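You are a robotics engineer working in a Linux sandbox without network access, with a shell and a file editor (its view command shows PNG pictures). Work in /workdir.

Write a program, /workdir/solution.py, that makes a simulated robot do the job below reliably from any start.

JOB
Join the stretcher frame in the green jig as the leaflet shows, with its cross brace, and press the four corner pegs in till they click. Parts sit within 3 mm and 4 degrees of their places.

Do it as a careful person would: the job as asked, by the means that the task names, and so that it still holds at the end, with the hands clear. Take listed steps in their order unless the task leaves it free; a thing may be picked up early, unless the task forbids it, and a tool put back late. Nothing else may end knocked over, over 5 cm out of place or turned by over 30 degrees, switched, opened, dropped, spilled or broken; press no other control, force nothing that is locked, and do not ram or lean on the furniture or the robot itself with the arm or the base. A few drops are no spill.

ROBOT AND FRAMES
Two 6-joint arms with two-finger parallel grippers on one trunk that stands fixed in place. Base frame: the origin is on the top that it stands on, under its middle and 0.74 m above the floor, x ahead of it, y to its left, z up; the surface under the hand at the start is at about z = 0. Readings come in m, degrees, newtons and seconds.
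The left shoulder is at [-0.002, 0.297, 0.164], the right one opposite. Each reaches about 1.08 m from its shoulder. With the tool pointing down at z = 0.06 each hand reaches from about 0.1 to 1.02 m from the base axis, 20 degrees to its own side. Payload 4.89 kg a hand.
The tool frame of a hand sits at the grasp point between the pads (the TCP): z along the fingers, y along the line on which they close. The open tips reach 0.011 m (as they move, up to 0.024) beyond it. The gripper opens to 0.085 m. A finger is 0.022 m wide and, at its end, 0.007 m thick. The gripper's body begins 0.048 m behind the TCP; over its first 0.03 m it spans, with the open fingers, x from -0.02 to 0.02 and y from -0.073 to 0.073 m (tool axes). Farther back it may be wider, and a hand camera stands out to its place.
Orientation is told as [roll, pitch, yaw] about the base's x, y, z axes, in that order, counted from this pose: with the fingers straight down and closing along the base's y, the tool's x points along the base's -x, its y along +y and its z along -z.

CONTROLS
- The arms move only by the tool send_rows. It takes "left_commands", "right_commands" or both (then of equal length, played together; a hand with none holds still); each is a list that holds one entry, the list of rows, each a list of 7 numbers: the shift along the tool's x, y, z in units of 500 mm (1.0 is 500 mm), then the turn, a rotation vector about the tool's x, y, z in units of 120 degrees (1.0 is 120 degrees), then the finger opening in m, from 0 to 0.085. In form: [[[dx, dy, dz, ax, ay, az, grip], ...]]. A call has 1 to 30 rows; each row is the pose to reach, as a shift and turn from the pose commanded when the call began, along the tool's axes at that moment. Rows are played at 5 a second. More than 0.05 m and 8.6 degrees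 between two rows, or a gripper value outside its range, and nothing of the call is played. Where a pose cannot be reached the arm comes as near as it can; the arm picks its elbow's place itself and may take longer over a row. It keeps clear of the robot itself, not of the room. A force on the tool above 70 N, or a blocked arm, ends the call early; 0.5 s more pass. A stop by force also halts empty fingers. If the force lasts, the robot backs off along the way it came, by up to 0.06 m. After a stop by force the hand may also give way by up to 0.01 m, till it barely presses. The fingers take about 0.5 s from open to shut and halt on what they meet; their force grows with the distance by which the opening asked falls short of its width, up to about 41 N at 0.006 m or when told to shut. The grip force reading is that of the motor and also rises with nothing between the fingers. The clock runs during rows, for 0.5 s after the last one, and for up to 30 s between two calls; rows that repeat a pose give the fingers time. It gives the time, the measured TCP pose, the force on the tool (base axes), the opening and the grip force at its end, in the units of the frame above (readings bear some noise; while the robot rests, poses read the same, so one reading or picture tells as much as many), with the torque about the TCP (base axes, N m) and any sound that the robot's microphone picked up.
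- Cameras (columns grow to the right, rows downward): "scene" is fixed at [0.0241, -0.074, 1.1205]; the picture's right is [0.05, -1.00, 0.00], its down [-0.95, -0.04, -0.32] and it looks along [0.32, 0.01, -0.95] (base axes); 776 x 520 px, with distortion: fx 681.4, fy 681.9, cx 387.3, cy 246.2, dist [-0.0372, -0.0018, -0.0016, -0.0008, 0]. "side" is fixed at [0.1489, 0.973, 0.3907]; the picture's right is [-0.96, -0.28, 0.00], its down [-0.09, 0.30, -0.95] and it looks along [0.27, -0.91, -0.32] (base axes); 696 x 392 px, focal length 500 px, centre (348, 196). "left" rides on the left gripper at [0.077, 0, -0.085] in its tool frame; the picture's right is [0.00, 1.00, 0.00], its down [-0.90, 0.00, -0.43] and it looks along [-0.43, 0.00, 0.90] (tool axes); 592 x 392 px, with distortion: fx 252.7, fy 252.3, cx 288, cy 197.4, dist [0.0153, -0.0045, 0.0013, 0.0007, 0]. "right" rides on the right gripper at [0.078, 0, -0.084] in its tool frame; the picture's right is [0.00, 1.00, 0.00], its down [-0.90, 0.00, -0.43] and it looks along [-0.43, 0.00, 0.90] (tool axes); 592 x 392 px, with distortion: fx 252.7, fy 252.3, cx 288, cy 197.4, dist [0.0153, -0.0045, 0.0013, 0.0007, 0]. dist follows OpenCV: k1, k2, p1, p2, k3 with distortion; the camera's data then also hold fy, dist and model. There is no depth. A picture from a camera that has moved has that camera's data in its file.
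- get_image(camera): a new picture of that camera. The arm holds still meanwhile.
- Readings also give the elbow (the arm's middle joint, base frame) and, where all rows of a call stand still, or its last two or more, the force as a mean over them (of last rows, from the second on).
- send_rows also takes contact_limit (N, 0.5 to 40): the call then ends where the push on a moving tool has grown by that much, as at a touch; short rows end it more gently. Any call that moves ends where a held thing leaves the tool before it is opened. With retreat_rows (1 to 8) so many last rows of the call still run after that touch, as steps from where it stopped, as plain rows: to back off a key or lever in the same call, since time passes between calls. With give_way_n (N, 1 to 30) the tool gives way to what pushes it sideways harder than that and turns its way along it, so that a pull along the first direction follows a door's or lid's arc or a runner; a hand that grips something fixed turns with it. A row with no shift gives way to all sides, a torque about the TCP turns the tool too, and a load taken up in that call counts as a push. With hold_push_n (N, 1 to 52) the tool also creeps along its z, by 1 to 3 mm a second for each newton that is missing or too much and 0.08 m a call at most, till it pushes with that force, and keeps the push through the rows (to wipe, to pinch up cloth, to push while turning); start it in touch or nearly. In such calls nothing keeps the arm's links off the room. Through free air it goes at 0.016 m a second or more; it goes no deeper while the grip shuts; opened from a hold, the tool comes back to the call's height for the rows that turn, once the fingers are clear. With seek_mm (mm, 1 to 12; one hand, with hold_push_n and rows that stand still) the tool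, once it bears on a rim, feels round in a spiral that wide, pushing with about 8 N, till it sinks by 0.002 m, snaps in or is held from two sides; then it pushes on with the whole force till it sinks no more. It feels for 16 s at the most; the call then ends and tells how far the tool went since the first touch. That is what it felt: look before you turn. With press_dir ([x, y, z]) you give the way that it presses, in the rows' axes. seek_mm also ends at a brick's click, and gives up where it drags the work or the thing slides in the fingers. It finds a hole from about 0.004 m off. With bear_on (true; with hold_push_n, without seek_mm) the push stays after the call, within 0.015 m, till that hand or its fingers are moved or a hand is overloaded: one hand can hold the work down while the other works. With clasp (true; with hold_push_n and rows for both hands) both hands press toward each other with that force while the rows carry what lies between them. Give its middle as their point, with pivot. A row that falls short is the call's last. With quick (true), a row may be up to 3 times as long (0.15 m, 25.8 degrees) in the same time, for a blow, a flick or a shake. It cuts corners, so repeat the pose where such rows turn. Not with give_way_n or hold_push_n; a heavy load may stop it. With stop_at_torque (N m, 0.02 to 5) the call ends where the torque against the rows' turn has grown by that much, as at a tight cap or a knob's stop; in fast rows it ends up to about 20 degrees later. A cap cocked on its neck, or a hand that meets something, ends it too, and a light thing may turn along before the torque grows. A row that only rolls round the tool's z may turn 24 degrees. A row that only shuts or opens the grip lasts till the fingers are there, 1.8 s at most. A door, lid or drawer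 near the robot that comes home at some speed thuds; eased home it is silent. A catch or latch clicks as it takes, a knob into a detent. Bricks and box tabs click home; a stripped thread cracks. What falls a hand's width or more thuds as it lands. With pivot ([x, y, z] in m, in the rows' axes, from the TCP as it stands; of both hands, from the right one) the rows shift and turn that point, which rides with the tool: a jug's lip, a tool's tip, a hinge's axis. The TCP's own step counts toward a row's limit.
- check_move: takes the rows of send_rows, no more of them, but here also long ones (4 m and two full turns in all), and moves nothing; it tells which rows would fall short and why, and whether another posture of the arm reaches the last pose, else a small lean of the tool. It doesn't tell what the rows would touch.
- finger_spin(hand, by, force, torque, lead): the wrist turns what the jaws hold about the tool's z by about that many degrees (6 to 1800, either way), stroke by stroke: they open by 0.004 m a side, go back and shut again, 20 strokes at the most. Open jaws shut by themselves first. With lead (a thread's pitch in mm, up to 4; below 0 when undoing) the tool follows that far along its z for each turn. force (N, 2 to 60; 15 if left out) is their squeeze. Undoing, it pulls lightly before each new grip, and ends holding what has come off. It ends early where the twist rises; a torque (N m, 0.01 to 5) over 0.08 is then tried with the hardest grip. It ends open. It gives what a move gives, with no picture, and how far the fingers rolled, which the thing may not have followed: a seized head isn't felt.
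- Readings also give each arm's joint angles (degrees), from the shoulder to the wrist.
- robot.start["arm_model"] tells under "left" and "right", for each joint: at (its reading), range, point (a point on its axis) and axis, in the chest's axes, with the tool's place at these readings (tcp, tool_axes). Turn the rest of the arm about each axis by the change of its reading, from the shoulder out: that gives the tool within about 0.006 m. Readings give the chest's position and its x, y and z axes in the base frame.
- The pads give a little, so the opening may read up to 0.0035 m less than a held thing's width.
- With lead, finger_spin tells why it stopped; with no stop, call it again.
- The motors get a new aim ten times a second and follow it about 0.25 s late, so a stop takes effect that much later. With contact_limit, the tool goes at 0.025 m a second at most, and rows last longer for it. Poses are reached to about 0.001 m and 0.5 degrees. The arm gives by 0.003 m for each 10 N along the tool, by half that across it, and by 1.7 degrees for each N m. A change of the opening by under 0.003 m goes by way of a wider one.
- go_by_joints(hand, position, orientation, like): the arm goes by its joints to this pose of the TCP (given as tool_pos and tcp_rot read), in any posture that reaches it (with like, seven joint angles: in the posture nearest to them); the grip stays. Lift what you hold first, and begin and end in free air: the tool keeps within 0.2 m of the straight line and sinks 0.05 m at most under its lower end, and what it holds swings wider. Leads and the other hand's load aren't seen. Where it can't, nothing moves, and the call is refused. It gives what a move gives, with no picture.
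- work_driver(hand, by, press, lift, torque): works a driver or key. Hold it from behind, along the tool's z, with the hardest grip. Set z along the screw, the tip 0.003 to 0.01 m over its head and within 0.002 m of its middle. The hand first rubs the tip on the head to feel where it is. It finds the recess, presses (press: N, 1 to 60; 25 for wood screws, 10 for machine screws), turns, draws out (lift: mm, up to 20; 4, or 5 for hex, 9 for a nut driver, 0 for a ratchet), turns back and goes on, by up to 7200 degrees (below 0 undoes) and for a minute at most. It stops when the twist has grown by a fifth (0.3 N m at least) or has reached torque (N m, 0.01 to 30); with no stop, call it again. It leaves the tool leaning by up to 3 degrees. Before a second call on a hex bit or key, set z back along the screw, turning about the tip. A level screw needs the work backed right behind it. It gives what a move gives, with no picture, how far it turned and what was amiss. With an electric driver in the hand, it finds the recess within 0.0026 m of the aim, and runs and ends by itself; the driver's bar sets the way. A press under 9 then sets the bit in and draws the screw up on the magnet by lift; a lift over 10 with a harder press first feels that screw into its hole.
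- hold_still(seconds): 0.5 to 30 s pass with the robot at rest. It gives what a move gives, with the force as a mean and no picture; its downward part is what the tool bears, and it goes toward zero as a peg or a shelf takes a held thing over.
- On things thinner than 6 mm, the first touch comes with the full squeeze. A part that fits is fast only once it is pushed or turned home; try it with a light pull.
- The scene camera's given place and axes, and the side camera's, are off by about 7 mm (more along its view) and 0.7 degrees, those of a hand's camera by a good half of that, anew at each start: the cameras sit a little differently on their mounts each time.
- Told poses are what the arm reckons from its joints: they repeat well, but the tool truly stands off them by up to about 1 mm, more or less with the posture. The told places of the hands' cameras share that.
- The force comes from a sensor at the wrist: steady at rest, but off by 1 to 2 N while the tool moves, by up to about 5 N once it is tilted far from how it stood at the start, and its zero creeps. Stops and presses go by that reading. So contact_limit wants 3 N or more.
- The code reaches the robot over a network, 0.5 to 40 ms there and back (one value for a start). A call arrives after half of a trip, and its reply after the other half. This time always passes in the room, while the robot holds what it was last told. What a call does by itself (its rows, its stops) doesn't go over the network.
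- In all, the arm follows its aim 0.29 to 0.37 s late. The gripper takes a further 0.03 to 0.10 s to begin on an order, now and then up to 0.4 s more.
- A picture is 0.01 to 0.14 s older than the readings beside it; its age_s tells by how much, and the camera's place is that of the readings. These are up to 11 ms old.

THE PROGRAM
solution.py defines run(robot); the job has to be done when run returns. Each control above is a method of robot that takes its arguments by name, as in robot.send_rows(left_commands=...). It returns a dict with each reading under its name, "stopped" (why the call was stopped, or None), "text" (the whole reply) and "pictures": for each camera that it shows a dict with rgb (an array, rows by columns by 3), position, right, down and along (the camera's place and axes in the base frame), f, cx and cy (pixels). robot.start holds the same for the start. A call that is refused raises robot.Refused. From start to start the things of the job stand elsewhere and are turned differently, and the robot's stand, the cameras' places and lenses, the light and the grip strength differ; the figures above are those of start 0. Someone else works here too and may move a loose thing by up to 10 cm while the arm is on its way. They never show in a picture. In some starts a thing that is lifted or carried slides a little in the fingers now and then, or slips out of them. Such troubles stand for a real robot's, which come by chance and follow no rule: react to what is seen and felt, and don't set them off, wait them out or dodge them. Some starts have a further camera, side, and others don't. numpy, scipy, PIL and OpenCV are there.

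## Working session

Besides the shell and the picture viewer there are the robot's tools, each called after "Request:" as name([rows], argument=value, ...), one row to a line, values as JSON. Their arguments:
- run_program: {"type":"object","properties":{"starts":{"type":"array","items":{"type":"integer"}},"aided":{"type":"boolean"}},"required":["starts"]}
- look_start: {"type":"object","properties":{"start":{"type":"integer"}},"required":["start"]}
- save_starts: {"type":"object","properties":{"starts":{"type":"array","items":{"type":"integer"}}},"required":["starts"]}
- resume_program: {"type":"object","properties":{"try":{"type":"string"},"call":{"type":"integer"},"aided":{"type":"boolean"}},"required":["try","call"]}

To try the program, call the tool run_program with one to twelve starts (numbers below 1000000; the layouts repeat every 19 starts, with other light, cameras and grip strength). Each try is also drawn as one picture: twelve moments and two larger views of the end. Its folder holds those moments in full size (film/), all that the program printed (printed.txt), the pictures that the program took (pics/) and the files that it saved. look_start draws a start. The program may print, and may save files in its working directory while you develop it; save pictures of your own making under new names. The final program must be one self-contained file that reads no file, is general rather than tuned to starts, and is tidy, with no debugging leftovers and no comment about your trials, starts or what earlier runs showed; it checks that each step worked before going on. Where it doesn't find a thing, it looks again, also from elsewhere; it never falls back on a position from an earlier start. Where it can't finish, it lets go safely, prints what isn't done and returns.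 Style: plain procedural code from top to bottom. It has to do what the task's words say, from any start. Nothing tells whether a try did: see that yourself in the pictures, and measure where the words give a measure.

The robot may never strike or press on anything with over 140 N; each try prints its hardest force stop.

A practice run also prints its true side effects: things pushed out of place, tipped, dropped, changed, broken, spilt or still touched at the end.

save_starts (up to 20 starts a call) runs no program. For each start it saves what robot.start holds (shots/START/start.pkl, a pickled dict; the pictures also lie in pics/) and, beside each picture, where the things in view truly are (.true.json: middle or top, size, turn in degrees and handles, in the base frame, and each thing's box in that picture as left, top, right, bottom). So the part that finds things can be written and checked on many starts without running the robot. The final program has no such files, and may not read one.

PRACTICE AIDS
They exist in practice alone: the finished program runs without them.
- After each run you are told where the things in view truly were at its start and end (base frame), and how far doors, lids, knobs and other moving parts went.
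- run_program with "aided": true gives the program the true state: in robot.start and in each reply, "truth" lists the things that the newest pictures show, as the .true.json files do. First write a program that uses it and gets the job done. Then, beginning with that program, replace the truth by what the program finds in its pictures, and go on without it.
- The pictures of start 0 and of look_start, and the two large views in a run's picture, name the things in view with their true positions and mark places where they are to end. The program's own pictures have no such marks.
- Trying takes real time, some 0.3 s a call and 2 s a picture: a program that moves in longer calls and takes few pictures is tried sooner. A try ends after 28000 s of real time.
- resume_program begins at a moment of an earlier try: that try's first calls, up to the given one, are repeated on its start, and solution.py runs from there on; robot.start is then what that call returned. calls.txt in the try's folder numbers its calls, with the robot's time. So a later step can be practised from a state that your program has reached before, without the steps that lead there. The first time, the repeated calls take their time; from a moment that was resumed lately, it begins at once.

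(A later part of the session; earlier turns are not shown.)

```bash
cd /workdir; ls; wc -l src/*.py; cat src/p1_shapes.py src/p2*.py
```

```text
an.sh
arm0.py
base.py
build.py
dbg_common.py
dev.py
ed.py
explore1.py
geo.py
lib.py
pfit.py
pics
pl.sh
runs
shots
solution.py
src
src_bak15
src_bak21
start0
t_cal.py
t_geo.py
t_geo2.py
t_moved.py
t_plan.py
t_room.py
t_scan.py
tk.py
tmp
truth.py
   288 src/p1_shapes.py
   295 src/p2_arms.py
   185 src/p3_pictures.py
   161 src/p4_room.py
   312 src/p5_parts.py
   209 src/p6_grasps.py
   208 src/p7_handling.py
   283 src/p8_frame.py
  1941 total
"""Joins the stretcher frame in its jig: long bars, cross brace, short bars, corner pegs.

Lengths are in metres and angles in degrees. A pose is a 4 x 4 matrix in the base frame,
unless it is said to be relative to something else. Parts are found by fitting the edges of
their shapes to the hand cameras' pictures.
"""
from itertools import product
from types import SimpleNamespace as Record

import cv2
import numpy as np
from scipy.spatial.transform import Rotation

HANDS = ("left", "right")
OTHER = {"left": "right", "right": "left"}


class Setback(Exception):
    """A step did not work out. It can be tried again after a new look."""


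class NoWay(Setback):
    """An arm has no clear way to where it should go, and has not moved."""


# ---------------------------------------------------------------- poses

def pose(position=(0, 0, 0), rotation=np.eye(3)):
    matrix = np.eye(4)
    matrix[:3, :3], matrix[:3, 3] = rotation, position
    return matrix


def shift(x=0.0, y=0.0, z=0.0):
    return pose((x, y, z))


def turn(axis, degrees):
    i, j = {"x": (1, 2), "y": (2, 0), "z": (0, 1)}[axis]
    matrix = np.eye(4)
    matrix[i, i] = matrix[j, j] = np.cos(np.radians(degrees))
    matrix[j, i] = np.sin(np.radians(degrees))
    matrix[i, j] = -matrix[j, i]
    return matrix


def from_twist(twist):
    return pose(twist[:3], Rotation.from_rotvec(twist[3:]).as_matrix())


def to_twist(matrix):
    return np.concatenate([matrix[:3, 3], Rotation.from_matrix(matrix[:3, :3]).as_rotvec()])


def inverse(matrix):
    return np.linalg.inv(matrix)


def apply(matrix, points):
    """The points moved by a pose, or by each of a stack of poses."""
    moved = np.asarray(points, float) @ np.swapaxes(matrix[..., :3, :3], -1, -2)
    return moved + (matrix[:3, 3] if matrix.ndim == 2 else matrix[..., None, :3, 3])


def dot(first, second):
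    return np.einsum("...i,...i->...", first, second)


def length(vectors):
    return np.sqrt(dot(vectors, vectors))


def unit(vectors):
    return vectors / (length(vectors)[..., None] + 1e-12)


def heading(matrix):
    return np.degrees(np.arctan2(matrix[1, 0], matrix[0, 0]))


def apart(first, second):
    """Distance and angle between two poses."""
    twist = to_twist(inverse(first) @ second)
    return length(twist[:3]), np.degrees(length(twist[3:]))


DOWN = turn("y", 180)


# ---------------------------------------------------------------- shapes
# A shape has boxes that fill it and edge samples: point, tangent, the normals of both faces, tone.

def box(x, y, z):
    """A box from its three ranges; a single number is a half width."""
    return np.transpose([sorted(r) if np.ndim(r) else (-r, r) for r in (x, y, z)])


def line_samples(start, end, face_a, face_b, spacing):
    start, end = np.array(start, float), np.array(end, float)
    count = max(1, round(length(end - start) / spacing))
    return [(start + (end - start) * (k + 0.6) / (count + 0.2), unit(end - start), face_a, face_b)
            for k in range(count)]


def prism_samples(profile, sides, spacing):
    """The convex edges of a counterclockwise (x, z) profile that is drawn out along y."""
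    corners = np.array([(x, 0, z) for x, z in profile], float)
    runs = unit(np.roll(corners, -1, axis=0) - corners)
    faces = np.cross((0, 1, 0), runs)
    samples = []
    for k, corner in enumerate(corners):
        following = corners[(k + 1) % len(corners)]
        for y, outward in zip(sides, (-1, 1)):
            samples += line_samples(corner + (0, y, 0), following + (0, y, 0),
                                    faces[k], (0, outward, 0), spacing)
        if runs[k - 1] @ faces[k] > 0:
            samples += line_samples(corner + (0, sides[0], 0), corner + (0, sides[1], 0),
                                    faces[k - 1], faces[k], spacing * 0.6)
    return samples


def box_samples(corners, spacing):
    (x0, y0, z0), (x1, y1, z1) = corners
    return prism_samples([(x0, z0), (x1, z0), (x1, z1), (x0, z1)], (y0, y1), spacing)


def radial(degrees):
    return np.array([np.cos(np.radians(degrees)), np.sin(np.radians(degrees)), 0.0])


def hole_samples(x, z, radius, up):
    return [((x, 0, z) + radius * radial(a), radial(a + 90), (0, 0, up), (0, 0, up))
            for a in range(0, 360, 45)]


def turned_samples(profile):
    """The convex edges of a (radius, z) profile, running upward, that is spun round z."""
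    runs, samples = unit(np.diff(profile, axis=0)), []
    for angle, k in product(range(0, 360, 20), range(len(runs))):
        start, end = (radius * radial(angle) + (0, 0, z) for radius, z in profile[k:k + 2])
        below, face, left, right = (up * radial(angle + aside) - (0, 0, out) for (out, up), aside in
                                    ((runs[k - 1], 0), (runs[k], 0), (runs[k], -10), (runs[k], 10)))
        if k and (end - start) @ below < 0:
            samples.append((start, radial(angle + 90), below, face))
        if end[2] > start[2]:
            samples += line_samples(start, end, left, right, 0.003)
    return samples


def cylinder_boxes(radius, low, high):
    return [box(*(radius * radial(a)[:2]), (low, high)) for a in (20, 45, 70)]


def surface_points(boxes, spacing):
    """Points that cover the faces of the boxes."""
    points = []
    for low, high in boxes:
        ticks = [np.linspace(a, b, int((b - a) / spacing) + 2) for a, b in zip(low, high)]
        grid = np.stack(np.meshgrid(*ticks), axis=-1).reshape(-1, 3)
        points.append(grid[(np.isclose(grid, low) | np.isclose(grid, high)).any(axis=1)])
    return np.concatenate(points)


def outline(samples, tone):
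    """The samples, to be used only on the outline: that mix of red, green and blue is higher inside."""
    return [(*sample, tone) for sample in samples]


def make_shape(name, boxes, samples):
    boxes = np.array(boxes)
    bounds = np.array([boxes[:, 0].min(axis=0), boxes[:, 1].max(axis=0)])
    samples = np.array([(*sample, (0, 0, 0))[:5] for sample in samples], float)
    return Record(name=name, boxes=boxes, bounds=bounds, samples=samples, surface=surface_points(boxes, 0.008))


def bar_shape(name, half_length, half_width, lap_side, notch=0.0, hole=0.0):
    """A bar along x whose ends are cut to half its thickness on the side lap_side (+1: top)."""
    shoulder, h = half_length - LAP, BAR_HEIGHT / 2
    steps = [(half_length, 0), (shoulder, 0), (shoulder, h)]
    if notch:
        steps += [(notch, h), (notch, 0)]
    profile = [(half_length, -h)] + steps + [(-x, z) for x, z in steps[::-1]] + [(-half_length, -h)]
    profile = [(x, z * lap_side) for x, z in profile[::lap_side]]
    samples, dense = (prism_samples(profile, (-half_width, half_width), spacing) for spacing in (0.011, 0.005))
    boxes, holes = [box(half_length, half_width, (-h * lap_side, 0))], []
    for end in (-1, 1):
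        inner = notch if notch else -shoulder
        boxes.append(box((end * inner, end * shoulder), half_width, h))
        for z, up in ((0, lap_side), (-h * lap_side, -lap_side)) if hole else ():
            holes += hole_samples(end * (half_length - half_width), z, hole, up)
    shape = make_shape(name, boxes, samples + holes)
    shape.close_up = make_shape(name, boxes, dense + holes)
    return shape


BAR_HEIGHT, LAP = 0.018, 0.0325
CORNER_X, CORNER_Y = 0.111, 0.0855
LONG_BAR = bar_shape("long bar", 0.127, 0.016, 1, notch=0.0117, hole=0.0042)
SHORT_BAR = bar_shape("short bar", 0.1015, 0.016, -1, hole=0.0045)
BRACE = bar_shape("cross brace", 0.1015, 0.011, -1)

# The peg's origin is under its head, and its z points from the shaft to the head. It lies either
# level on its head or at a slope on rim and tip.
HEAD_RADIUS, HEAD_HEIGHT, SHAFT_RADIUS, SHAFT_LENGTH, PEG_SLOPE = 0.008, 0.011, 0.004, 0.016, 17.5
PEG_PROFILE = np.array([(0, -15.9), (1.6, -15.9), (3.2, -14.4), (3.75, -12.3), (3.75, 0), (7.7, 0), (7.7, 10.8), (0, 10.8)]) / 1000
PEG = make_shape("peg", cylinder_boxes(0.0077, 0, 0.0108) + cylinder_boxes(0.0037, -0.013, 0) + [box(0.001, 0.001, (-0.0159, 0))],
                 outline(turned_samples(PEG_PROFILE), (1, -1.6, 0)))
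PEG.surface, PEG.close_up = PEG.samples[:, 0], PEG

# The origins of jig and board are in the middle of their top faces.
BOARD_HEIGHT, PLATE_HEIGHT, BLOCK_HEIGHT = 0.014, 0.020, 0.0075
PLATE = box(0.1492, 0.1244, (-PLATE_HEIGHT, 0))
BLOCKS = [box((sx * x0, sx * x1), (sy * y0, sy * y1), (0, BLOCK_HEIGHT))
          for sx, sy in product((-1, 1), repeat=2)
          for x0, x1, y0, y1 in ((0.0681, 0.0901, 0.1021, 0.1151), (0.0681, 0.0901, 0.0564, 0.0689),
                                 (0.1278, 0.1406, 0.0739, 0.0971))]
JIG = make_shape("jig", [PLATE] + BLOCKS, outline(box_samples(PLATE, 0.02), (-1, 1, 0))
                 + outline([s for block in BLOCKS for s in box_samples(block, 0.01)], (1, -1.5, 0)))
SLAB, RACK = box(0.155, 0.4, (-BOARD_HEIGHT, 0)), box(0.1015, (-0.3747, -0.3487), (0, 0.018))
BOARD = make_shape("board", [SLAB, RACK], outline(box_samples(SLAB, 0.02), (-1, 0, 1)) + box_samples(RACK, 0.02))

# The leaflet's origin is in the middle of its lower edge, and its z runs up the leaning sheet.
SHEET, LEAFLET_LEAN = box((0, 0.003), 0.21, (0, 0.3)), 30.0
LEAFLET = make_shape("leaflet", [SHEET], outline(box_samples(SHEET, 0.02), (0, 0, 1)))


WIDE_OPEN = 0.085


def fingertip_reach(opening):
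    """How far the fingertips stand beyond the TCP; they swing on links as they open."""
    return 0.024 - 0.0572 + np.sqrt(0.0572 ** 2 - (opening / 2 - 0.006) ** 2)


def gripper_boxes(opening):
    """The fingers, their links and the gripper's body, in the tool's frame."""
    half, tip = opening / 2, fingertip_reach(opening)
    boxes = [box(0.021, 0.04, (-0.08, -0.048))]
    for side in (-1, 1):
        boxes += [box(half_x, (side * half, side * (half + thickness)), (tip - 0.04, tip - back))
                  for half_x, thickness, back in ((0.011, 0.0075, 0), (0.0075, 0.0145, 0.006), (0.008, 0.021, 0.014))]
        boxes += [box(0.02, (side * half * 0.6, side * (half + 0.032)), (tip - 0.06, tip - 0.036)),
                  box(0.02, (side * 0.01, side * (0.062 + half * 0.26)), (-0.09, tip - 0.055))]
    return np.array(boxes)


WRIST_AND_CAMERA = np.array([box(0.038, 0.038, (-0.16, -0.095)), box((0.03, 0.102), 0.022, (-0.122, -0.078))])


def box_distance(points, boxes):
    """Signed distance from each point to the nearest box."""
    nearest, columns = np.inf, np.moveaxis(points, -1, 0).copy()
    for low, high in boxes:
        beyond = np.array([np.maximum(a - column, column - b) for column, a, b in zip(columns, low, high)])
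        outside = np.sqrt(np.sum(np.maximum(beyond, 0) ** 2, axis=0))
        nearest = np.minimum(nearest, outside + np.minimum(beyond.max(axis=0), 0))
    return nearest


def rays_hit(points, target, boxes, behind=False):
    """Whether a box lies between each point and the target or, with behind, anywhere on that line."""
    starts, rays = points.T[:, None].copy(), (target - points).T[:, None].copy() + 1e-12
    first = (boxes[:, 0].T[..., None] + 0.0002 - starts) / rays
    second = (boxes[:, 1].T[..., None] - 0.0002 - starts) / rays
    enter, leave = np.minimum(first, second).max(axis=0), np.maximum(first, second).min(axis=0)
    return ((enter < leave) & (enter < 1) & (behind | (leave > 0))).any(axis=0)


def thing(shape, place):
    return Record(shape=shape, pose=place, tries=0)


def known_things(world, leave_out=None):
    """Everything that is known to lie on the table."""
    things = [world.board, world.jig, *world.joined, *world.loose]
    return [item for item in things if item is not leave_out]


def distance_to_things(points, things):
    """Distance from each point to the nearest of the things or to the table."""
    nearest = points[..., 2].copy()
    for item in things:
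        local = apply(inverse(item.pose), points)
        near = box_distance(local, item.shape.bounds[None]) < nearest
        nearest[near] = np.minimum(nearest[near], box_distance(local[near], item.shape.boxes))
    return nearest


# ---------------------------------------------------------------- the arms
# A posture is six joint angles: pan, shoulder, elbow and three of the wrist. The right arm is
# the mirror image of the left one.

ARM_BASE = np.array([0.06, 0.42, 0.1638])
UPPER_ARM, FOREARM, WRIST_OFFSET, WRIST_LINK, TOOL_LENGTH = 0.425, 0.392, 0.134, 0.1, 0.242
JOINT_LOW = np.array([-165, -90, 12, -62, 22, -170])
JOINT_HIGH = np.array([165, 105, 156, 268, 158, 170])
MIRROR = {"left": np.eye(4), "right": np.diag([1.0, -1.0, 1.0, 1.0])}
UP = np.array([0.0, 0.0, 1.0])
RESTING = np.array([-8.0, -12.0, 104.0, 92.0, 90.0, 0.0])
FOLDED = np.array([98.0, 2.0, 22.0, 24.0, 90.0, 0.0])
TRAVEL_HEIGHT = 0.068
POST_FOOT = np.array([box((-0.13, 0.071), 0.029, (0, 0.11)), box(0.042, 0.051, (0, 0.055))])


def pan_axes(pan):
    """The level directions in which the arm reaches and in which its shoulder stands out."""
    sine, cosine, zero = np.sin(pan), np.cos(pan), np.zeros_like(pan)
    return np.stack([cosine, -sine, zero], axis=-1), np.stack([-sine, -cosine, zero], axis=-1)


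def arm_links(hand, postures):
    """For each posture: the tool's pose, and the links as (start, end, radius)."""
    pan, shoulder, elbow, bend, twist, roll = np.radians(np.atleast_2d(postures)).T[:, :, None]
    out, side = pan_axes(pan[:, 0])
    lean = shoulder + elbow - bend
    base = np.broadcast_to(ARM_BASE, out.shape)
    knee = base + UPPER_ARM * (np.sin(shoulder) * out + np.cos(shoulder) * UP)
    wrist = knee + FOREARM * (np.sin(shoulder + elbow) * out + np.cos(shoulder + elbow) * UP)
    link = np.cos(lean) * out - np.sin(lean) * UP
    z = np.cos(twist) * side - np.sin(twist) * (np.cos(lean) * UP + np.sin(lean) * out)
    x = np.sin(roll) * np.cross(z, link) - np.cos(roll) * link
    bend_point = wrist + WRIST_OFFSET * side
    twist_point = bend_point + WRIST_LINK * link
    tool = np.tile(np.eye(4), (len(out), 1, 1))
    tool[:, :3] = np.stack([x, np.cross(z, x), z, twist_point + TOOL_LENGTH * z], axis=-1)
    links = [(base - 0.13 * UP, base + 0.02 * UP, 0.07), (base, base + 0.145 * side, 0.062),
             (base + 0.138 * side, knee + 0.138 * side, 0.052),
             (knee + 0.015 * side, knee + 0.145 * side, 0.062),
             (knee + 0.007 * side, wrist + 0.007 * side, 0.046), (wrist - 0.008 * side, bend_point, 0.047),
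             (bend_point - 0.015 * link, twist_point, 0.045),
             (twist_point - 0.015 * z, twist_point + 0.15 * z, 0.042)]
    flip = np.diag(MIRROR[hand])[:3]
    return MIRROR[hand] @ tool @ MIRROR[hand], [(a * flip, b * flip, radius) for a, b, radius in links]


def postures_for(hand, tools):
    """The elbow-up posture for each pose of the tool; NaN where there is none within the limits."""
    tools = MIRROR[hand] @ np.reshape(tools, (-1, 4, 4)) @ MIRROR[hand]
    x, z = tools[:, :3, 0], tools[:, :3, 2]
    reach = tools[:, :3, 3] - TOOL_LENGTH * z - ARM_BASE
    with np.errstate(invalid="ignore"):
        pan = np.arctan2(-reach[:, 1], reach[:, 0]) - np.arcsin(WRIST_OFFSET / length(reach[:, :2]))
        out, side = pan_axes(pan)
        lean = np.arctan2(-dot(z, out), -z[:, 2])
        link = np.cos(lean)[:, None] * out - np.sin(lean)[:, None] * UP
        wrist = reach - WRIST_LINK * link
        far, high = dot(wrist, out), wrist[:, 2]
        elbow = np.arccos((far ** 2 + high ** 2 - UPPER_ARM ** 2 - FOREARM ** 2) / (2 * UPPER_ARM * FOREARM))
        shoulder = np.arctan2(far, high) - np.arctan2(FOREARM * np.sin(elbow), UPPER_ARM + FOREARM * np.cos(elbow))
        twist = np.arccos(dot(z, side))
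        roll = np.arctan2(np.sum(x * np.cross(z, link), axis=1), -dot(x, link))
    return np.degrees(np.stack([pan, shoulder, elbow, shoulder + elbow - lean, twist, roll], axis=1))


def arm_spheres(hand, postures, opening):
    """Spheres that cover the arm and its gripper: centres, radii and the number of each one's link."""
    tools, links = arm_links(hand, postures)
    centres, radii, numbers = [], [], []
    for number, (start, end, radius) in enumerate(links):
        count = int(length(end[0] - start[0]) / 0.045) + 2
        centres.append(start[:, None] + (end - start)[:, None] * np.linspace(0, 1, count)[:, None])
        radii += [radius] * count
        numbers += [number] * count
    half, tip = opening / 2, fingertip_reach(opening)
    gripper = [(0, 0, -0.068, 0.028), (0.045, 0, -0.11, 0.022), (0.083, 0, -0.098, 0.024)]
    for side in (-1, 1):
        gripper += [(0, side * (half + 0.004), tip - 0.010, 0.013), (0, side * (half + 0.008), tip - 0.03, 0.016),
                    (0, side * (half * 0.6 + 0.026), -0.05, 0.025)]
    centres.append(apply(tools, np.array(gripper)[:, :3]))
    radii += [sphere[3] for sphere in gripper]
    numbers += [len(links)] * len(gripper)
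    return np.concatenate(centres, axis=1), np.array(radii), np.array(numbers)


def sphere_gaps(centres, radii, other_centres, other_radii):
    squares = (dot(centres, centres)[..., :, None] + dot(other_centres, other_centres)[..., None, :]
               - 2 * centres @ np.swapaxes(other_centres, -1, -2))
    return (np.sqrt(np.maximum(squares, 0)) - radii[:, None] - other_radii).min(axis=(-1, -2))


def distance_to_room(world, points):
    """Distance from each point to the walls, the leaflet and the post between the arms."""
    walls = np.minimum(points[..., 1] - world.right_wall, world.far_wall - points[..., 0])
    leaflet = box_distance(apply(inverse(world.leaflet.pose), points), (SHEET + [(0, 0, 0), (0.2, 0, 0)])[None])
    foot = box_distance(points, POST_FOOT)
    pole = box_distance(apply(turn("y", 15), points), box((-0.07, 0.04), 0.03, (0, 1.2))[None])
    return np.minimum(np.minimum(walls, leaflet), np.minimum(foot, pole - np.clip(points[..., 2] * 0.1, 0, 0.035)))


def load_spheres(load, tools):
    """Spheres round a part whose pose is given in the tool's frame."""
    along = np.linspace(-1, 1, 9) * (load.shape.bounds[1, 0] - 0.008) if load.shape is not PEG else [0]
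    return apply(tools @ load.pose, [(x, 0, 0) for x in along]), np.full(len(along), 0.018)


def spare_room(world, hand, postures, other_posture=None, load=None, meeting=False, opening=0.06):
    """For each posture, by how much the arm stays clear of the room and the robot beyond the margins.

    The things on the table are left to finger_room, and so is the other gripper when the hands meet.
    """
    postures, other, load = np.atleast_2d(postures), OTHER[hand], load or world.held[hand]
    valid = ~np.isnan(postures).any(axis=1)
    postures = np.where(valid[:, None], postures, RESTING)
    other_posture = posture(world, other) if other_posture is None else other_posture
    centres, radii, numbers = arm_spheres(hand, postures, opening)
    others, other_radii, other_numbers = arm_spheres(other, other_posture, 0.06)

    def links(first, last):
        chosen = (numbers >= first) & (numbers <= last)
        return centres[:, chosen], radii[chosen]

    other_arm = (others[:, other_numbers < 8], other_radii[other_numbers < 8]) if meeting else (others, other_radii)
    gaps = [(distance_to_room(world, links(2, 8)[0]) - links(2, 8)[1]).min(axis=1) - world.room_margin,
            (links(2, 7)[0][..., 2] - links(2, 7)[1]).min(axis=1) - 0.03,
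            sphere_gaps(*links(6, 8), *links(0, 2)) - 0.02,
            sphere_gaps(*links(8, 8), *links(4, 4)) - 0.02,
            sphere_gaps(*links(0, 7), others, other_radii) - 0.035,
            sphere_gaps(*links(8, 8), *other_arm) - 0.02,
            np.minimum(postures - JOINT_LOW, JOINT_HIGH - postures).min(axis=1) * 0.004]
    if load:
        spheres = load_spheres(load, arm_links(hand, postures)[0])
        gaps += [(distance_to_room(world, spheres[0]) - spheres[1]).min(axis=1),
                 sphere_gaps(*spheres, *links(0, 4)) - 0.005, sphere_gaps(*spheres, *other_arm) - 0.005]
    if world.held[other] and not meeting:
        gaps.append(sphere_gaps(centres, radii, *load_spheres(world.held[other], arm_links(other, other_posture)[0])) - 0.01)
    return np.where(valid, np.min(gaps, axis=0), -1.0)


def travel_room(world, hand, postures, other_posture=None):
    """Like spare_room, with the whole arm and its load kept above the things on the table."""
    centres, radii, numbers = arm_spheres(hand, postures, finger_gap(world, hand))
    low = (centres[:, numbers >= 2, 2] - radii[numbers >= 2]).min(axis=1)
    if world.held[hand]:
        low = np.minimum(low, load_spheres(world.held[hand], arm_links(hand, postures)[0])[0][..., 2].min(axis=1) - 0.016)
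    return np.minimum(spare_room(world, hand, postures, other_posture), low - TRAVEL_HEIGHT)


# ---------------------------------------------------------------- moving

def tool_pose(world, hand):
    rotation = Rotation.from_euler("xyz", world.readings[hand + "_tcp_rot"], degrees=True).as_matrix()
    return pose(world.readings[hand + "_tool_pos"], rotation) @ DOWN


def posture(world, hand):
    return postures_for(hand, tool_pose(world, hand))[0]


def finger_gap(world, hand):
    return world.readings[hand + "_finger_gap"]


def as_rows(world, hand, start, tools):
    """The command that leads through the poses. Its turns run on past half a turn without a jump."""
    rows, turned = [], np.zeros(3)
    for tool in tools:
        moved, short_way = np.split(to_twist(inverse(start) @ tool), 2)
        turned = min(short_way, short_way - 2 * np.pi * unit(short_way), key=lambda way: length(way - turned))
        rows.append([*(moved / 0.5).tolist(), *(np.degrees(turned) / 120).tolist(), world.opening[hand]])
    return {hand + "_commands": [rows]}


def play(world, hand, tools, **options):
    """Moves the tool through the poses and lets it settle. Tells whether it was stopped."""
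    start, tools = tool_pose(world, hand), list(tools) + [tools[-1]] * 2
    while tools:
        count = len(tools) if len(tools) <= 20 else 18
        world.readings = world.robot.send_rows(**as_rows(world, hand, start, tools[:count]), **options)
        world.heard += str(world.readings.get("heard", ""))
        start, tools = tools[count - 1], tools[count:]
        if "out of reach" in world.readings["text"]:
            raise Setback("the %s arm fell short" % hand)
        if world.readings["stopped"]:
            return True
    return False


def robot_agrees(world, hand, tools, then):
    """Whether the robot's own check finds that the tool can pass through the poses, and then through some more."""
    some = [tools[k] for k in np.unique(np.linspace(0, len(tools) - 1, 26).round().astype(int))]
    try:
        reply = world.robot.check_move(**as_rows(world, hand, tool_pose(world, hand), [*some, *then]))
    except world.robot.Refused:
        return True
    return "would fall short" not in reply["text"]


def poses_between(start, goal, step=0.044):
    distance, angle = apart(start, goal)
    count = int(max(distance / step, angle / 7.7)) + 1
    twist = to_twist(inverse(start) @ goal)
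    return [start @ from_twist(twist * k / count) for k in range(1, count + 1)]


def move_straight(world, hand, goal, step=0.04, **options):
    return play(world, hand, poses_between(tool_pose(world, hand), goal, step), **options)


def move_exactly(world, hand, goal):
    """A short straight move, corrected till the readings agree with the goal."""
    for _ in range(3):
        distance, angle = apart(tool_pose(world, hand), goal)
        if distance < 0.00025 and angle < 0.12:
            break
        if move_straight(world, hand, goal, step=0.02):
            raise Setback("a short move was stopped")


def set_opening(world, hand, opening):
    world.opening[hand] = float(opening)
    play(world, hand, [tool_pose(world, hand)])


def postures_along(waypoints):
    legs = [np.linspace(a, b, int(np.abs(b - a).max() / 2.5) + 2)[1:] for a, b in zip(waypoints, waypoints[1:])]
    return np.concatenate([waypoints[:1]] + legs)


def possible_routes(world, hand, start, goal):
    """The straight way between two postures, then ever wider detours."""
    yield np.array([start, goal])
    generator = np.random.default_rng(0)
    for spread, stops in ((6, 1), (15, 1), (15, 2), (30, 1), (30, 2), (45, 2), (45, 3)):
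        detours = generator.normal(0, spread, (80, stops + 2, 6)) * (1, 0.6, 1, 1, 0.4, 0.4)
        detours[:, :, 3] += detours[:, :, 1] + detours[:, :, 2] - 0.6 * detours[:, :, 3]
        detours[:, [0, -1]] = 0
        group = np.linspace(start, goal, stops + 2) + detours
        clear = (travel_room(world, hand, group[:, 1:-1].reshape(-1, 6)) > 0).reshape(len(group), -1).all(axis=1)
        yield from sorted(group[clear], key=lambda route: length(np.diff(route, axis=0)).sum())[:25]


def find_route(world, hand, goal, then=()):
    """Postures that lead to the goal posture clear of everything, or None."""
    start, refusals = posture(world, hand), 0
    at_ends = travel_room(world, hand, np.array([start, goal])) - 0.002
    for route in possible_routes(world, hand, start, goal):
        postures = postures_along(route)
        from_ends = np.abs(postures[:, None] - route[[0, -1]]).max(axis=2)
        needed = np.minimum(at_ends + from_ends * 0.0002, 0.012 * refusals - 0.002).min(axis=1)
        if refusals < 3 and (travel_room(world, hand, postures) >= needed).all():
            if robot_agrees(world, hand, arm_links(hand, postures)[0], then):
                return postures
            refusals += 1
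    return None


def follow_route(world, hand, postures):
    tools = arm_links(hand, postures)[0]
    kept = [tool_pose(world, hand)]
    for here, ahead in zip(tools, tools[1:]):
        distance, angle = apart(kept[-1], ahead)
        if distance > 0.043 or angle > 7.6:
            kept += poses_between(kept[-1], here)
    if play(world, hand, kept[1:] + poses_between(kept[-1], tools[-1])):
        world.room_margin += 0.01 * ("blocked" in world.readings["stopped"])
        raise Setback("the %s arm was stopped: %s" % (hand, world.readings["stopped"]))
    if apart(tool_pose(world, hand), tools[-1])[0] > 0.002:
        move_straight(world, hand, tools[-1])


def go_to_posture(world, hand, goal):
    route = find_route(world, hand, goal)
    if route is None:
        raise NoWay("there is no clear way for the %s arm" % hand)
    follow_route(world, hand, route)


def travel(world, hand, tool, then=()):
    """Takes the tool to a pose, after moving the other arm aside if it is in the way there or then."""
    postures, opening = postures_for(hand, [tool, *then]), world.held[hand].width if world.held[hand] else world.opening[hand]
    choices = [(aside, spare_room(world, hand, postures, aside, opening=min(opening, 0.06)).min())
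               for aside in (None, RESTING, FOLDED)]
    enough = max(min(max(room for _, room in choices) - 0.001, 0.008), -0.01)
    for aside in [aside for aside, room in choices if room >= enough]:
        if aside is not None:
            go_to_posture(world, OTHER[hand], aside)
        route = find_route(world, hand, postures[0], then)
        if route is not None:
            return follow_route(world, hand, route)
    world.refused[hand].append(postures[-1])
    raise NoWay("there is no clear way for the %s arm" % hand)
```

```bash
cd /workdir; cat src/p3*.py src/p4*.py
```

```text
# ---------------------------------------------------------------- pictures

def camera_pose(view):
    return view.pose @ view.mount.pose


def to_pixels(view, local):
    """The pixels of points that are given in the camera's frame."""
    depth = np.maximum(local[..., 2], 0.001)
    x, y = local[..., 0] / depth, local[..., 1] / depth
    k1, k2, p1, p2 = view.distortion
    square = np.minimum(x * x + y * y, 3)
    gain = 1 + square * (k1 + square * k2) + 2 * (p1 * np.clip(y, -2, 2) + p2 * np.clip(x, -2, 2))
    return np.stack([x * gain + p2 * square, y * gain + p1 * square], axis=-1) * view.focal + view.centre


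def project(view, points):
    return to_pixels(view, apply(inverse(camera_pose(view)), points))


def read_at(image, pixels):
    """The image's values at the pixels; zero outside it."""
    flat = np.clip(pixels, -9, 9000).astype(np.float32).reshape(-1, pixels.shape[-2], 2)
    return cv2.remap(image, flat, None, cv2.INTER_LINEAR).reshape(pixels.shape[:-1] + image.shape[2:])


def spheres_in_sight(eyes, points, centres, radii):
    """Whether a sphere lies between the eye and each point."""
    rays, offsets = points - eyes[..., None, :], centres - eyes[..., None, :]
    along = unit(rays) @ np.swapaxes(offsets, -1, -2)
    across = dot(offsets, offsets)[..., None, :] - along ** 2
    return ((across < radii ** 2) & (along > 0) & (along < length(rays)[..., None])).any(axis=-1)


def free_pixels(world, view, close):
    """1 where the robot does not hide the room from the camera or, with close, a part that is held."""
    rows, columns = view.rgb.shape[:2]
    grid = np.stack(np.meshgrid(np.arange(1.0, columns + 1, 3), np.arange(1.0, rows + 1, 3)), axis=-1)
    flat = cv2.undistortPoints(((grid - view.centre) / view.focal).reshape(-1, 1, 2), np.eye(3), view.distortion)
    far = np.insert(flat[:, 0], 2, 1.0, axis=1) * (0.17 if close else 2)
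    hidden = np.zeros(len(far), bool)
    for hand in HANDS:
        centres, radii, numbers = arm_spheres(hand, posture(world, hand), finger_gap(world, hand))
        if hand == view.camera or close and world.held[hand]:
            centres, radii = centres[:, numbers < 6], radii[numbers < 6]
        if hand == view.camera:
            hidden |= rays_hit(apply(view.mount.pose, far), view.mount.pose[:3, 3], gripper_boxes(finger_gap(world, hand)))
        hidden |= spheres_in_sight(camera_pose(view)[:3, 3], apply(camera_pose(view), far), centres[0], radii + 0.006)
    hidden = cv2.resize(hidden.reshape(grid.shape[:2]).astype(np.float32), None, fx=3, fy=3)[:rows, :columns]
    return cv2.erode((hidden < 0.5).astype(np.float32), np.ones((5, 5)), borderValue=0)


def carrier_pose(world, camera):
    return tool_pose(world, camera) if camera in HANDS else np.eye(4)


def told_mount(world, camera):
    """The camera's pose on what carries it, as the robot tells it at the start."""
    picture = world.robot.start["pictures"][camera]
    axes = Rotation.from_matrix(np.transpose([picture[key] for key in ("right", "down", "along")]))
    return Record(pose=inverse(carrier_pose(world, camera)) @ pose(picture["position"], axes.as_matrix()))


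def make_view(world, camera, picture, close):
    view = Record(camera=camera, pose=carrier_pose(world, camera), mount=world.mounts[camera], edges=None,
                  rgb=cv2.GaussianBlur(np.asarray(picture["rgb"], np.float32), (0, 0), 0.8),
                  focal=np.array([picture["f"], picture.get("fy", picture["f"])]),
                  centre=np.array([picture["cx"], picture["cy"]]),
                  distortion=np.array(picture.get("dist", [0.0] * 4)[:4], float))
    view.free = free_pixels(world, view, close)
    return view


def take_view(world, camera, close=False):
    return make_view(world, camera, world.robot.get_image(camera=camera)["pictures"][camera], close)


# ---------------------------------------------------------------- fitting shapes to edges

FIXED = 1e-7
ON_ITS_FACE = np.array([0.02, 0.02, FIXED, FIXED, FIXED, 0.1])
ANY_WAY = np.array([0.01, 0.01, 0.01, 0.2, 0.2, 0.2])


def facing_samples(samples, eyes):
    """Which edge samples can be seen from each eye, as far as the faces that meet there tell."""
    sight = unit(eyes[..., None, :] - samples[:, 0])
    first, second = dot(sight, samples[:, 2]), dot(sight, samples[:, 3])
    return np.where(samples[:, 4].any(axis=1), first * second < 0, np.maximum(first, second) > 0.2)


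def visible_samples(view, item, others):
    samples, eye = item.shape.samples, camera_pose(view)[:3, 3]
    local_eye = apply(inverse(item.pose), eye)
    samples = samples[facing_samples(samples, local_eye)]
    samples = samples[~rays_hit(samples[:, 0], local_eye, item.shape.boxes, behind=item.shape is PEG)]
    points = apply(item.pose, samples[:, 0])
    hidden = np.zeros(len(points), bool)
    for other in others:
        if other is not item:
            back = inverse(other.pose)
            hidden |= rays_hit(apply(back, points + 0.002 * unit(eye - points)), apply(back, eye), other.shape.boxes)
    samples, points = samples[~hidden], points[~hidden]
    return samples[read_at(view.free, project(view, points)) > 0.9] if len(samples) else samples


def match_edges(view, item, others, reach):
    """Looks, up to reach pixels to either side, for the edge that belongs to each visible sample."""
    samples = visible_samples(view, item, others)
    if not len(samples):
        return None
    pixels, ahead, outside = (project(view, apply(item.pose, samples[:, 0] + 0.0005 * step))
                              for step in (0, samples[:, 1], samples[:, 2] + samples[:, 3]))
    tangents = unit(ahead - pixels)
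    normals = tangents[:, ::-1] * (1, -1)
    normals *= np.where(dot(normals, outside - pixels) < 0, -1, 1)[:, None]
    steps = np.arange(-reach - 1.5, reach + 1.6, 0.5)
    lines = pixels[:, None] + steps[:, None] * normals[:, None]
    colours = np.mean([read_at(view.rgb, lines + side * tangents[:, None]) for side in (-1, 0, 1)], axis=0)
    falls, steps, tones = colours[:, :-4] - colours[:, 4:], steps[2:-2], samples[:, None, 4]
    strength = np.where(tones.any(axis=-1), dot(falls, tones), length(falls) / np.sqrt(3))
    strength *= (read_at(view.free, lines[:, 2:-2]) > 0.5) / (colours.mean(axis=(1, 2))[:, None] + 25)
    before, middle, after = strength[:, :-2], strength[:, 1:-1], strength[:, 2:]
    peaks = np.where((middle >= before) & (middle > after), np.maximum(middle, 0), 0)
    best = np.arange(len(peaks)), (np.sqrt(peaks) * np.exp(-(steps[1:-1] / reach) ** 2)).argmax(axis=1)
    bend = np.minimum(before[best] + after[best] - 2 * middle[best], -1e-9)
    offsets = steps[1:-1][best[1]] + np.clip(0.25 * (before[best] - after[best]) / bend, -0.25, 0.25)
    return Record(view=view, item=item, points=samples[:, 0], normals=normals, offsets=offsets,
                  targets=pixels + offsets[:, None] * normals, trust=np.clip((peaks[best] - 0.015) / 0.05, 0, 1))


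def all_matches(views, items, others, reach):
    matches = [match_edges(view, item, others, reach) for view in views for item in items]
    return [match for match in matches if match]


def edge_errors(matches):
    return np.concatenate([dot(project(m.view, apply(m.item.pose, m.points)) - m.targets, m.normals)
                           for m in matches])


def adjust(views, items, others, unknowns, reaches):
    """Changes the unknown poses till the items' edges lie on those in the views.

    Each unknown is a list of records whose poses move as one, and the likely size of their
    error along the first one's axes.
    """
    starts = [(group[0].pose, [inverse(group[0].pose) @ record.pose for record in group]) for group, _ in unknowns]
    spreads = np.concatenate([spread for _, spread in unknowns])
    free, change = np.flatnonzero(spreads > FIXED), np.zeros(len(spreads))

    def errors_after(trial):
        for (group, _), (start, offsets), twist in zip(unknowns, starts, trial.reshape(-1, 6)):
            for record, offset in zip(group, offsets):
                record.pose = start @ from_twist(twist) @ offset
        return edge_errors(matches)

    for reach in reaches:
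        matches = all_matches(views, items, others, reach)
        if not matches:
            return
        trust = np.concatenate([match.trust for match in matches])
        errors = errors_after(change)
        slopes = np.transpose([errors_after(change + nudge) - errors for nudge in 1e-6 * np.eye(len(change))[free]]) * 1e6
        step, noise = np.zeros(len(free)), reach / 4
        for _ in range(4):
            weighted = slopes.T * trust / (noise ** 2 + (errors + slopes @ step) ** 2) / 2
            step = -np.linalg.solve(weighted @ slopes + np.diag(spreads[free] ** -2),
                                    weighted @ errors + change[free] / spreads[free] ** 2)
        change[free] += step
        errors_after(change)


def agreement(views, item, others):
    """The share of the item's visible edge samples that lie on edges in the views, and their number."""
    matches = all_matches(views, [item], others, 2)
    hits = np.concatenate([m.trust * np.exp(-(m.offsets / 1.3) ** 4) for m in matches] + [[]])
    return hits.sum() / max(len(hits), 1), len(hits)


def refit(views, item, others, spread=ANY_WAY, reaches=(6, 4, 3, 2, 2)):
    adjust(views, [item], others, [([item], spread)], reaches)
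    return agreement(views, item, others)


# ---------------------------------------------------------------- the room, the jig and the cameras

MOUNT_SPREAD = np.array([0.005, 0.005, 0.005, 0.008, 0.008, 0.008])
POSE_SPREAD = np.array([0.0004, 0.0004, 0.0004, 0.001, 0.001, 0.001])
MAP_STEP = 0.005
MAP = np.stack(np.meshgrid(np.arange(-0.15, 0.95, MAP_STEP), np.arange(-0.9, 0.9, MAP_STEP), [0.0]), axis=-1)[:, :, 0]


def colour_map(views, height, more, less, limit):
    """Seen from above: up to 1 where one colour outweighs another by the limit, down to -1 where not."""
    total, count = 0, 0
    for view in views:
        pixels = project(view, MAP + (0, 0, height))
        colours, seen = np.log(read_at(view.rgb, pixels) + 10), read_at(view.free, pixels)
        total += seen * np.clip((colours[..., more] - colours[..., less] - limit) * 12, -1, 1)
        count += seen
    return total / np.maximum(count, 1)


def best_rectangle(evidence, half_sizes, rim, headings, allowed=True):
    """The pose of the rectangle with the most evidence in it and the least in the rim round it."""
    ticks = np.arange(-90, 91) * MAP_STEP
    offsets = np.stack(np.meshgrid(ticks, ticks, [0.0]), axis=-1)[:, :, 0]
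    best = -np.inf, None
    for angle in headings:
        local = np.abs(apply(turn("z", -angle), offsets))[..., :2]
        kernel = 2.0 * (local < half_sizes).all(axis=-1) - (local < np.add(half_sizes, rim)).all(axis=-1)
        sums = np.where(allowed, cv2.filter2D(evidence.astype(float), -1, kernel, borderType=cv2.BORDER_CONSTANT), -np.inf)
        if sums.max() > best[0]:
            best = sums.max(), pose(MAP.reshape(-1, 3)[sums.argmax()]) @ turn("z", angle)
    return best[1]


def find_jig(views):
    height = BOARD_HEIGHT + PLATE_HEIGHT
    green = colour_map(views, height, 1, 0, 0.1).clip(-0.15)
    return thing(JIG, shift(z=height) @ best_rectangle(green, PLATE[1, :2], 0.02, range(0, 180, 3)))


def find_room(world, views):
    """Finds the board under the jig, the leaflet behind it and the walls at the table's edges."""
    wood = colour_map(views, 0.005, 0, 2, 0.48)
    grey = cv2.morphologyEx(-wood, cv2.MORPH_CLOSE, np.ones((9, 9)))
    near_jig = length(MAP - world.jig.pose[:3, 3]) < 0.25
    slab = best_rectangle(grey, SLAB[1, :2], 0.03, range(-12, 13, 2), near_jig)
    world.board = thing(BOARD, shift(z=BOARD_HEIGHT) @ slab)
    refit(views, world.board, [world.jig], ON_ITS_FACE, (8, 5, 3, 2))

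    ahead, aside, _ = apply(inverse(world.board.pose), MAP).transpose(2, 0, 1)
    behind = ahead - SLAB[1, 0]
    strip = best_rectangle(np.where(behind > 0.005, -wood, 0) * np.exp(-5 * behind), (0.02, SHEET[1, 1]), (0, 0.06),
                           [heading(world.board.pose)], (behind > 0.03) & (behind < 0.12) & (np.abs(aside) < 0.3))
    world.leaflet = thing(LEAFLET, strip @ shift(x=-0.02) @ turn("y", LEAFLET_LEAN))
    refit(views, world.leaflet, [world.board, world.jig], np.array([0.005, 0.01, 0.005, 0.01, 0.01, 0.02]))

    beside_leaflet = np.abs(MAP[..., 1] - strip[1, 3]) > SHEET[1, 1] + 0.07
    to_the_right = np.where((aside < -SLAB[1, 1]) & (np.abs(ahead) < 0.3), wood, 0).sum(axis=1)
    to_the_back = np.where((behind > 0) & (np.abs(aside) < 0.55) & beside_leaflet, wood, 0).sum(axis=0)
    world.right_wall = MAP[::-1, 0, 1][np.cumsum(to_the_right[::-1]).argmax()] - 0.008
    world.far_wall = MAP[0, :, 0][np.cumsum(to_the_back).argmax()] + 0.01


VIEW_TURNS = np.array([turn("z", yaw) @ turn("y", pitch) @ turn("x", roll) @ DOWN for yaw, pitch, roll in
                       product(range(0, 360, 15), (-30, -15, 0, 15, 30, 45), (-25, 0, 25))])


def viewpoints(world, hand, points, distance, earlier):
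    """Poses of the tool from which its camera sees the points, each with its worth."""
    mount = world.mounts[hand].pose
    aim = apply(mount, distance * unit(np.array([0, -0.27, 1])))
    tools = pose(points.mean(axis=0)) @ VIEW_TURNS @ pose(-aim)
    postures = postures_for(hand, tools)
    tools, postures = (each[~np.isnan(postures).any(axis=1)] for each in (tools, postures))
    if not len(tools):
        return []
    cameras = tools @ mount
    x, y, z = apply(inverse(cameras), points).transpose(2, 0, 1)
    centres, radii, numbers = arm_spheres(hand, postures, WIDE_OPEN)
    seen = (np.abs(x) < 1.05 * z) & (y > -0.7 * z) & (y < 0.1 * z)
    seen &= ~spheres_in_sight(cameras[:, :3, 3], points, centres[:, numbers < 6], radii[numbers < 6])
    sight = unit(cameras[:, None, :3, 3] - points)
    gain, turned = np.ones(seen.shape), np.ones(len(tools))
    for view in earlier:
        change = length(sight - unit(camera_pose(view)[:3, 3] - points))
        gain = np.minimum(gain, np.where(read_at(view.free, project(view, points)) > 0.5, change, 1).clip(max=1))
        turned = np.minimum(turned, length(cameras[:, :3, 0] - camera_pose(view)[:3, 0]) / 1.4)
    gain = np.minimum(gain, 0.6) + 0.4 * (gain == 1)
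    effort = np.abs(postures - posture(world, hand)) @ (1, 1, 1, 0.5, 0.5, 0.2)
    worth = (seen * gain * np.minimum(sight[..., 2] + 0.15, 1)).mean(axis=1) + 0.15 * turned - 0.0005 * effort
    worth -= 0.25 * (travel_room(world, hand, postures, RESTING) < 0.004)
    usable = (travel_room(world, hand, postures, FOLDED) > 0.004) & (tools[:, 0, 3] > 0.08)
    return [(value, hand, tool) for value, tool in zip(worth[usable], tools[usable])]


def look_at(world, points, distance, earlier=(), hands=HANDS):
    """A picture that shows many of the points, and from another side than the earlier ones."""
    options = [(value - 0.3 * extra, hand, tool) for hand in hands if not world.held[hand] for extra in (0, 0.07, 0.15)
               for value, _, tool in viewpoints(world, hand, points, distance + extra, earlier)]
    for _, hand, tool in sorted(options, key=lambda option: -option[0])[:60:4]:
        try:
            travel(world, hand, tool)
        except NoWay:
            continue
        if world.opening[hand] < WIDE_OPEN:
            set_opening(world, hand, WIDE_OPEN)
        return take_view(world, hand)
    raise Setback("no camera gets a view of that place")


def look_from_two_sides(world, points, distance, earlier=()):
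    first = look_at(world, points, distance, earlier)
    return [first, look_at(world, points, distance, [*earlier, first])]


def patch(centre, half_x, half_y):
    """A grid of points round the origin of a pose."""
    return apply(centre, [(x, y, 0) for x in np.linspace(-half_x, half_x, 6) for y in np.linspace(-half_y, half_y, 6)])


def calibrate(world, hand):
    """Finds how the hand's camera sits on its mount, from pictures of the jig."""
    told, views = world.mounts[hand].pose, []
    for distance in (0.3, 0.2, 0.24, 0.16, 0.2, 0.28, 0.18, 0.24):
        views.append(look_at(world, patch(world.jig.pose, 0.14, 0.115), distance, views, [hand]))
        if agreement(views[-1:], world.jig, [])[0] < 0.3 and len(views) in (1, 5):
            views, world.jig = views[-1:], find_jig(views[-1:])
        world.mounts[hand].pose = told
        adjust(views, [world.jig], [], [([world.jig], ON_ITS_FACE), ([world.mounts[hand]], MOUNT_SPREAD)],
               (20, 14, 9, 6, 4, 3, 2, 2))
        if len(views) >= 4 and min(agreement([view], world.jig, [])[0] for view in views) > 0.55:
            return views
    raise Setback("the %s camera does not show the jig clearly" % hand)


def learn_the_room(world):
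    """Finds the fixed things roughly, calibrates the cameras, and finds them again more exactly."""
    overview, mount = [take_view(world, "scene")], world.mounts["scene"]
    world.jig = find_jig(overview)
    find_room(world, overview)
    views = calibrate(world, "left") + calibrate(world, "right")
    overview.append(take_view(world, "scene"))
    mount.pose = world.jig.pose @ inverse(nearest_turn(find_jig(overview).pose, world.jig.pose)) @ mount.pose
    adjust(overview, [world.jig], [], [([mount], MOUNT_SPREAD * 2)], (6, 4, 3, 2))
    find_room(world, overview)
    world.room_margin -= 0.02
    return views + overview[1:]


def refine_cameras(world, views):
    """Fits mounts, jig and board to all the views, allowing for the arms' small errors of pose."""
    unknowns = [([item], ON_ITS_FACE) for item in (world.jig, world.board)]
    unknowns += [([world.mounts[camera]], MOUNT_SPREAD) for camera in (*HANDS, "scene")]
    unknowns += [([view], POSE_SPREAD) for view in views if view.camera in HANDS]
    adjust(views, [world.jig, world.board], [world.jig] + world.loose, unknowns, (6, 3, 2))


def nearest_turn(place, like):
    """The pose, or the same turned half round, whichever is more like the other."""
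    return place if place[:3, 0] @ like[:3, 0] > 0 else place @ turn("z", 180)
```

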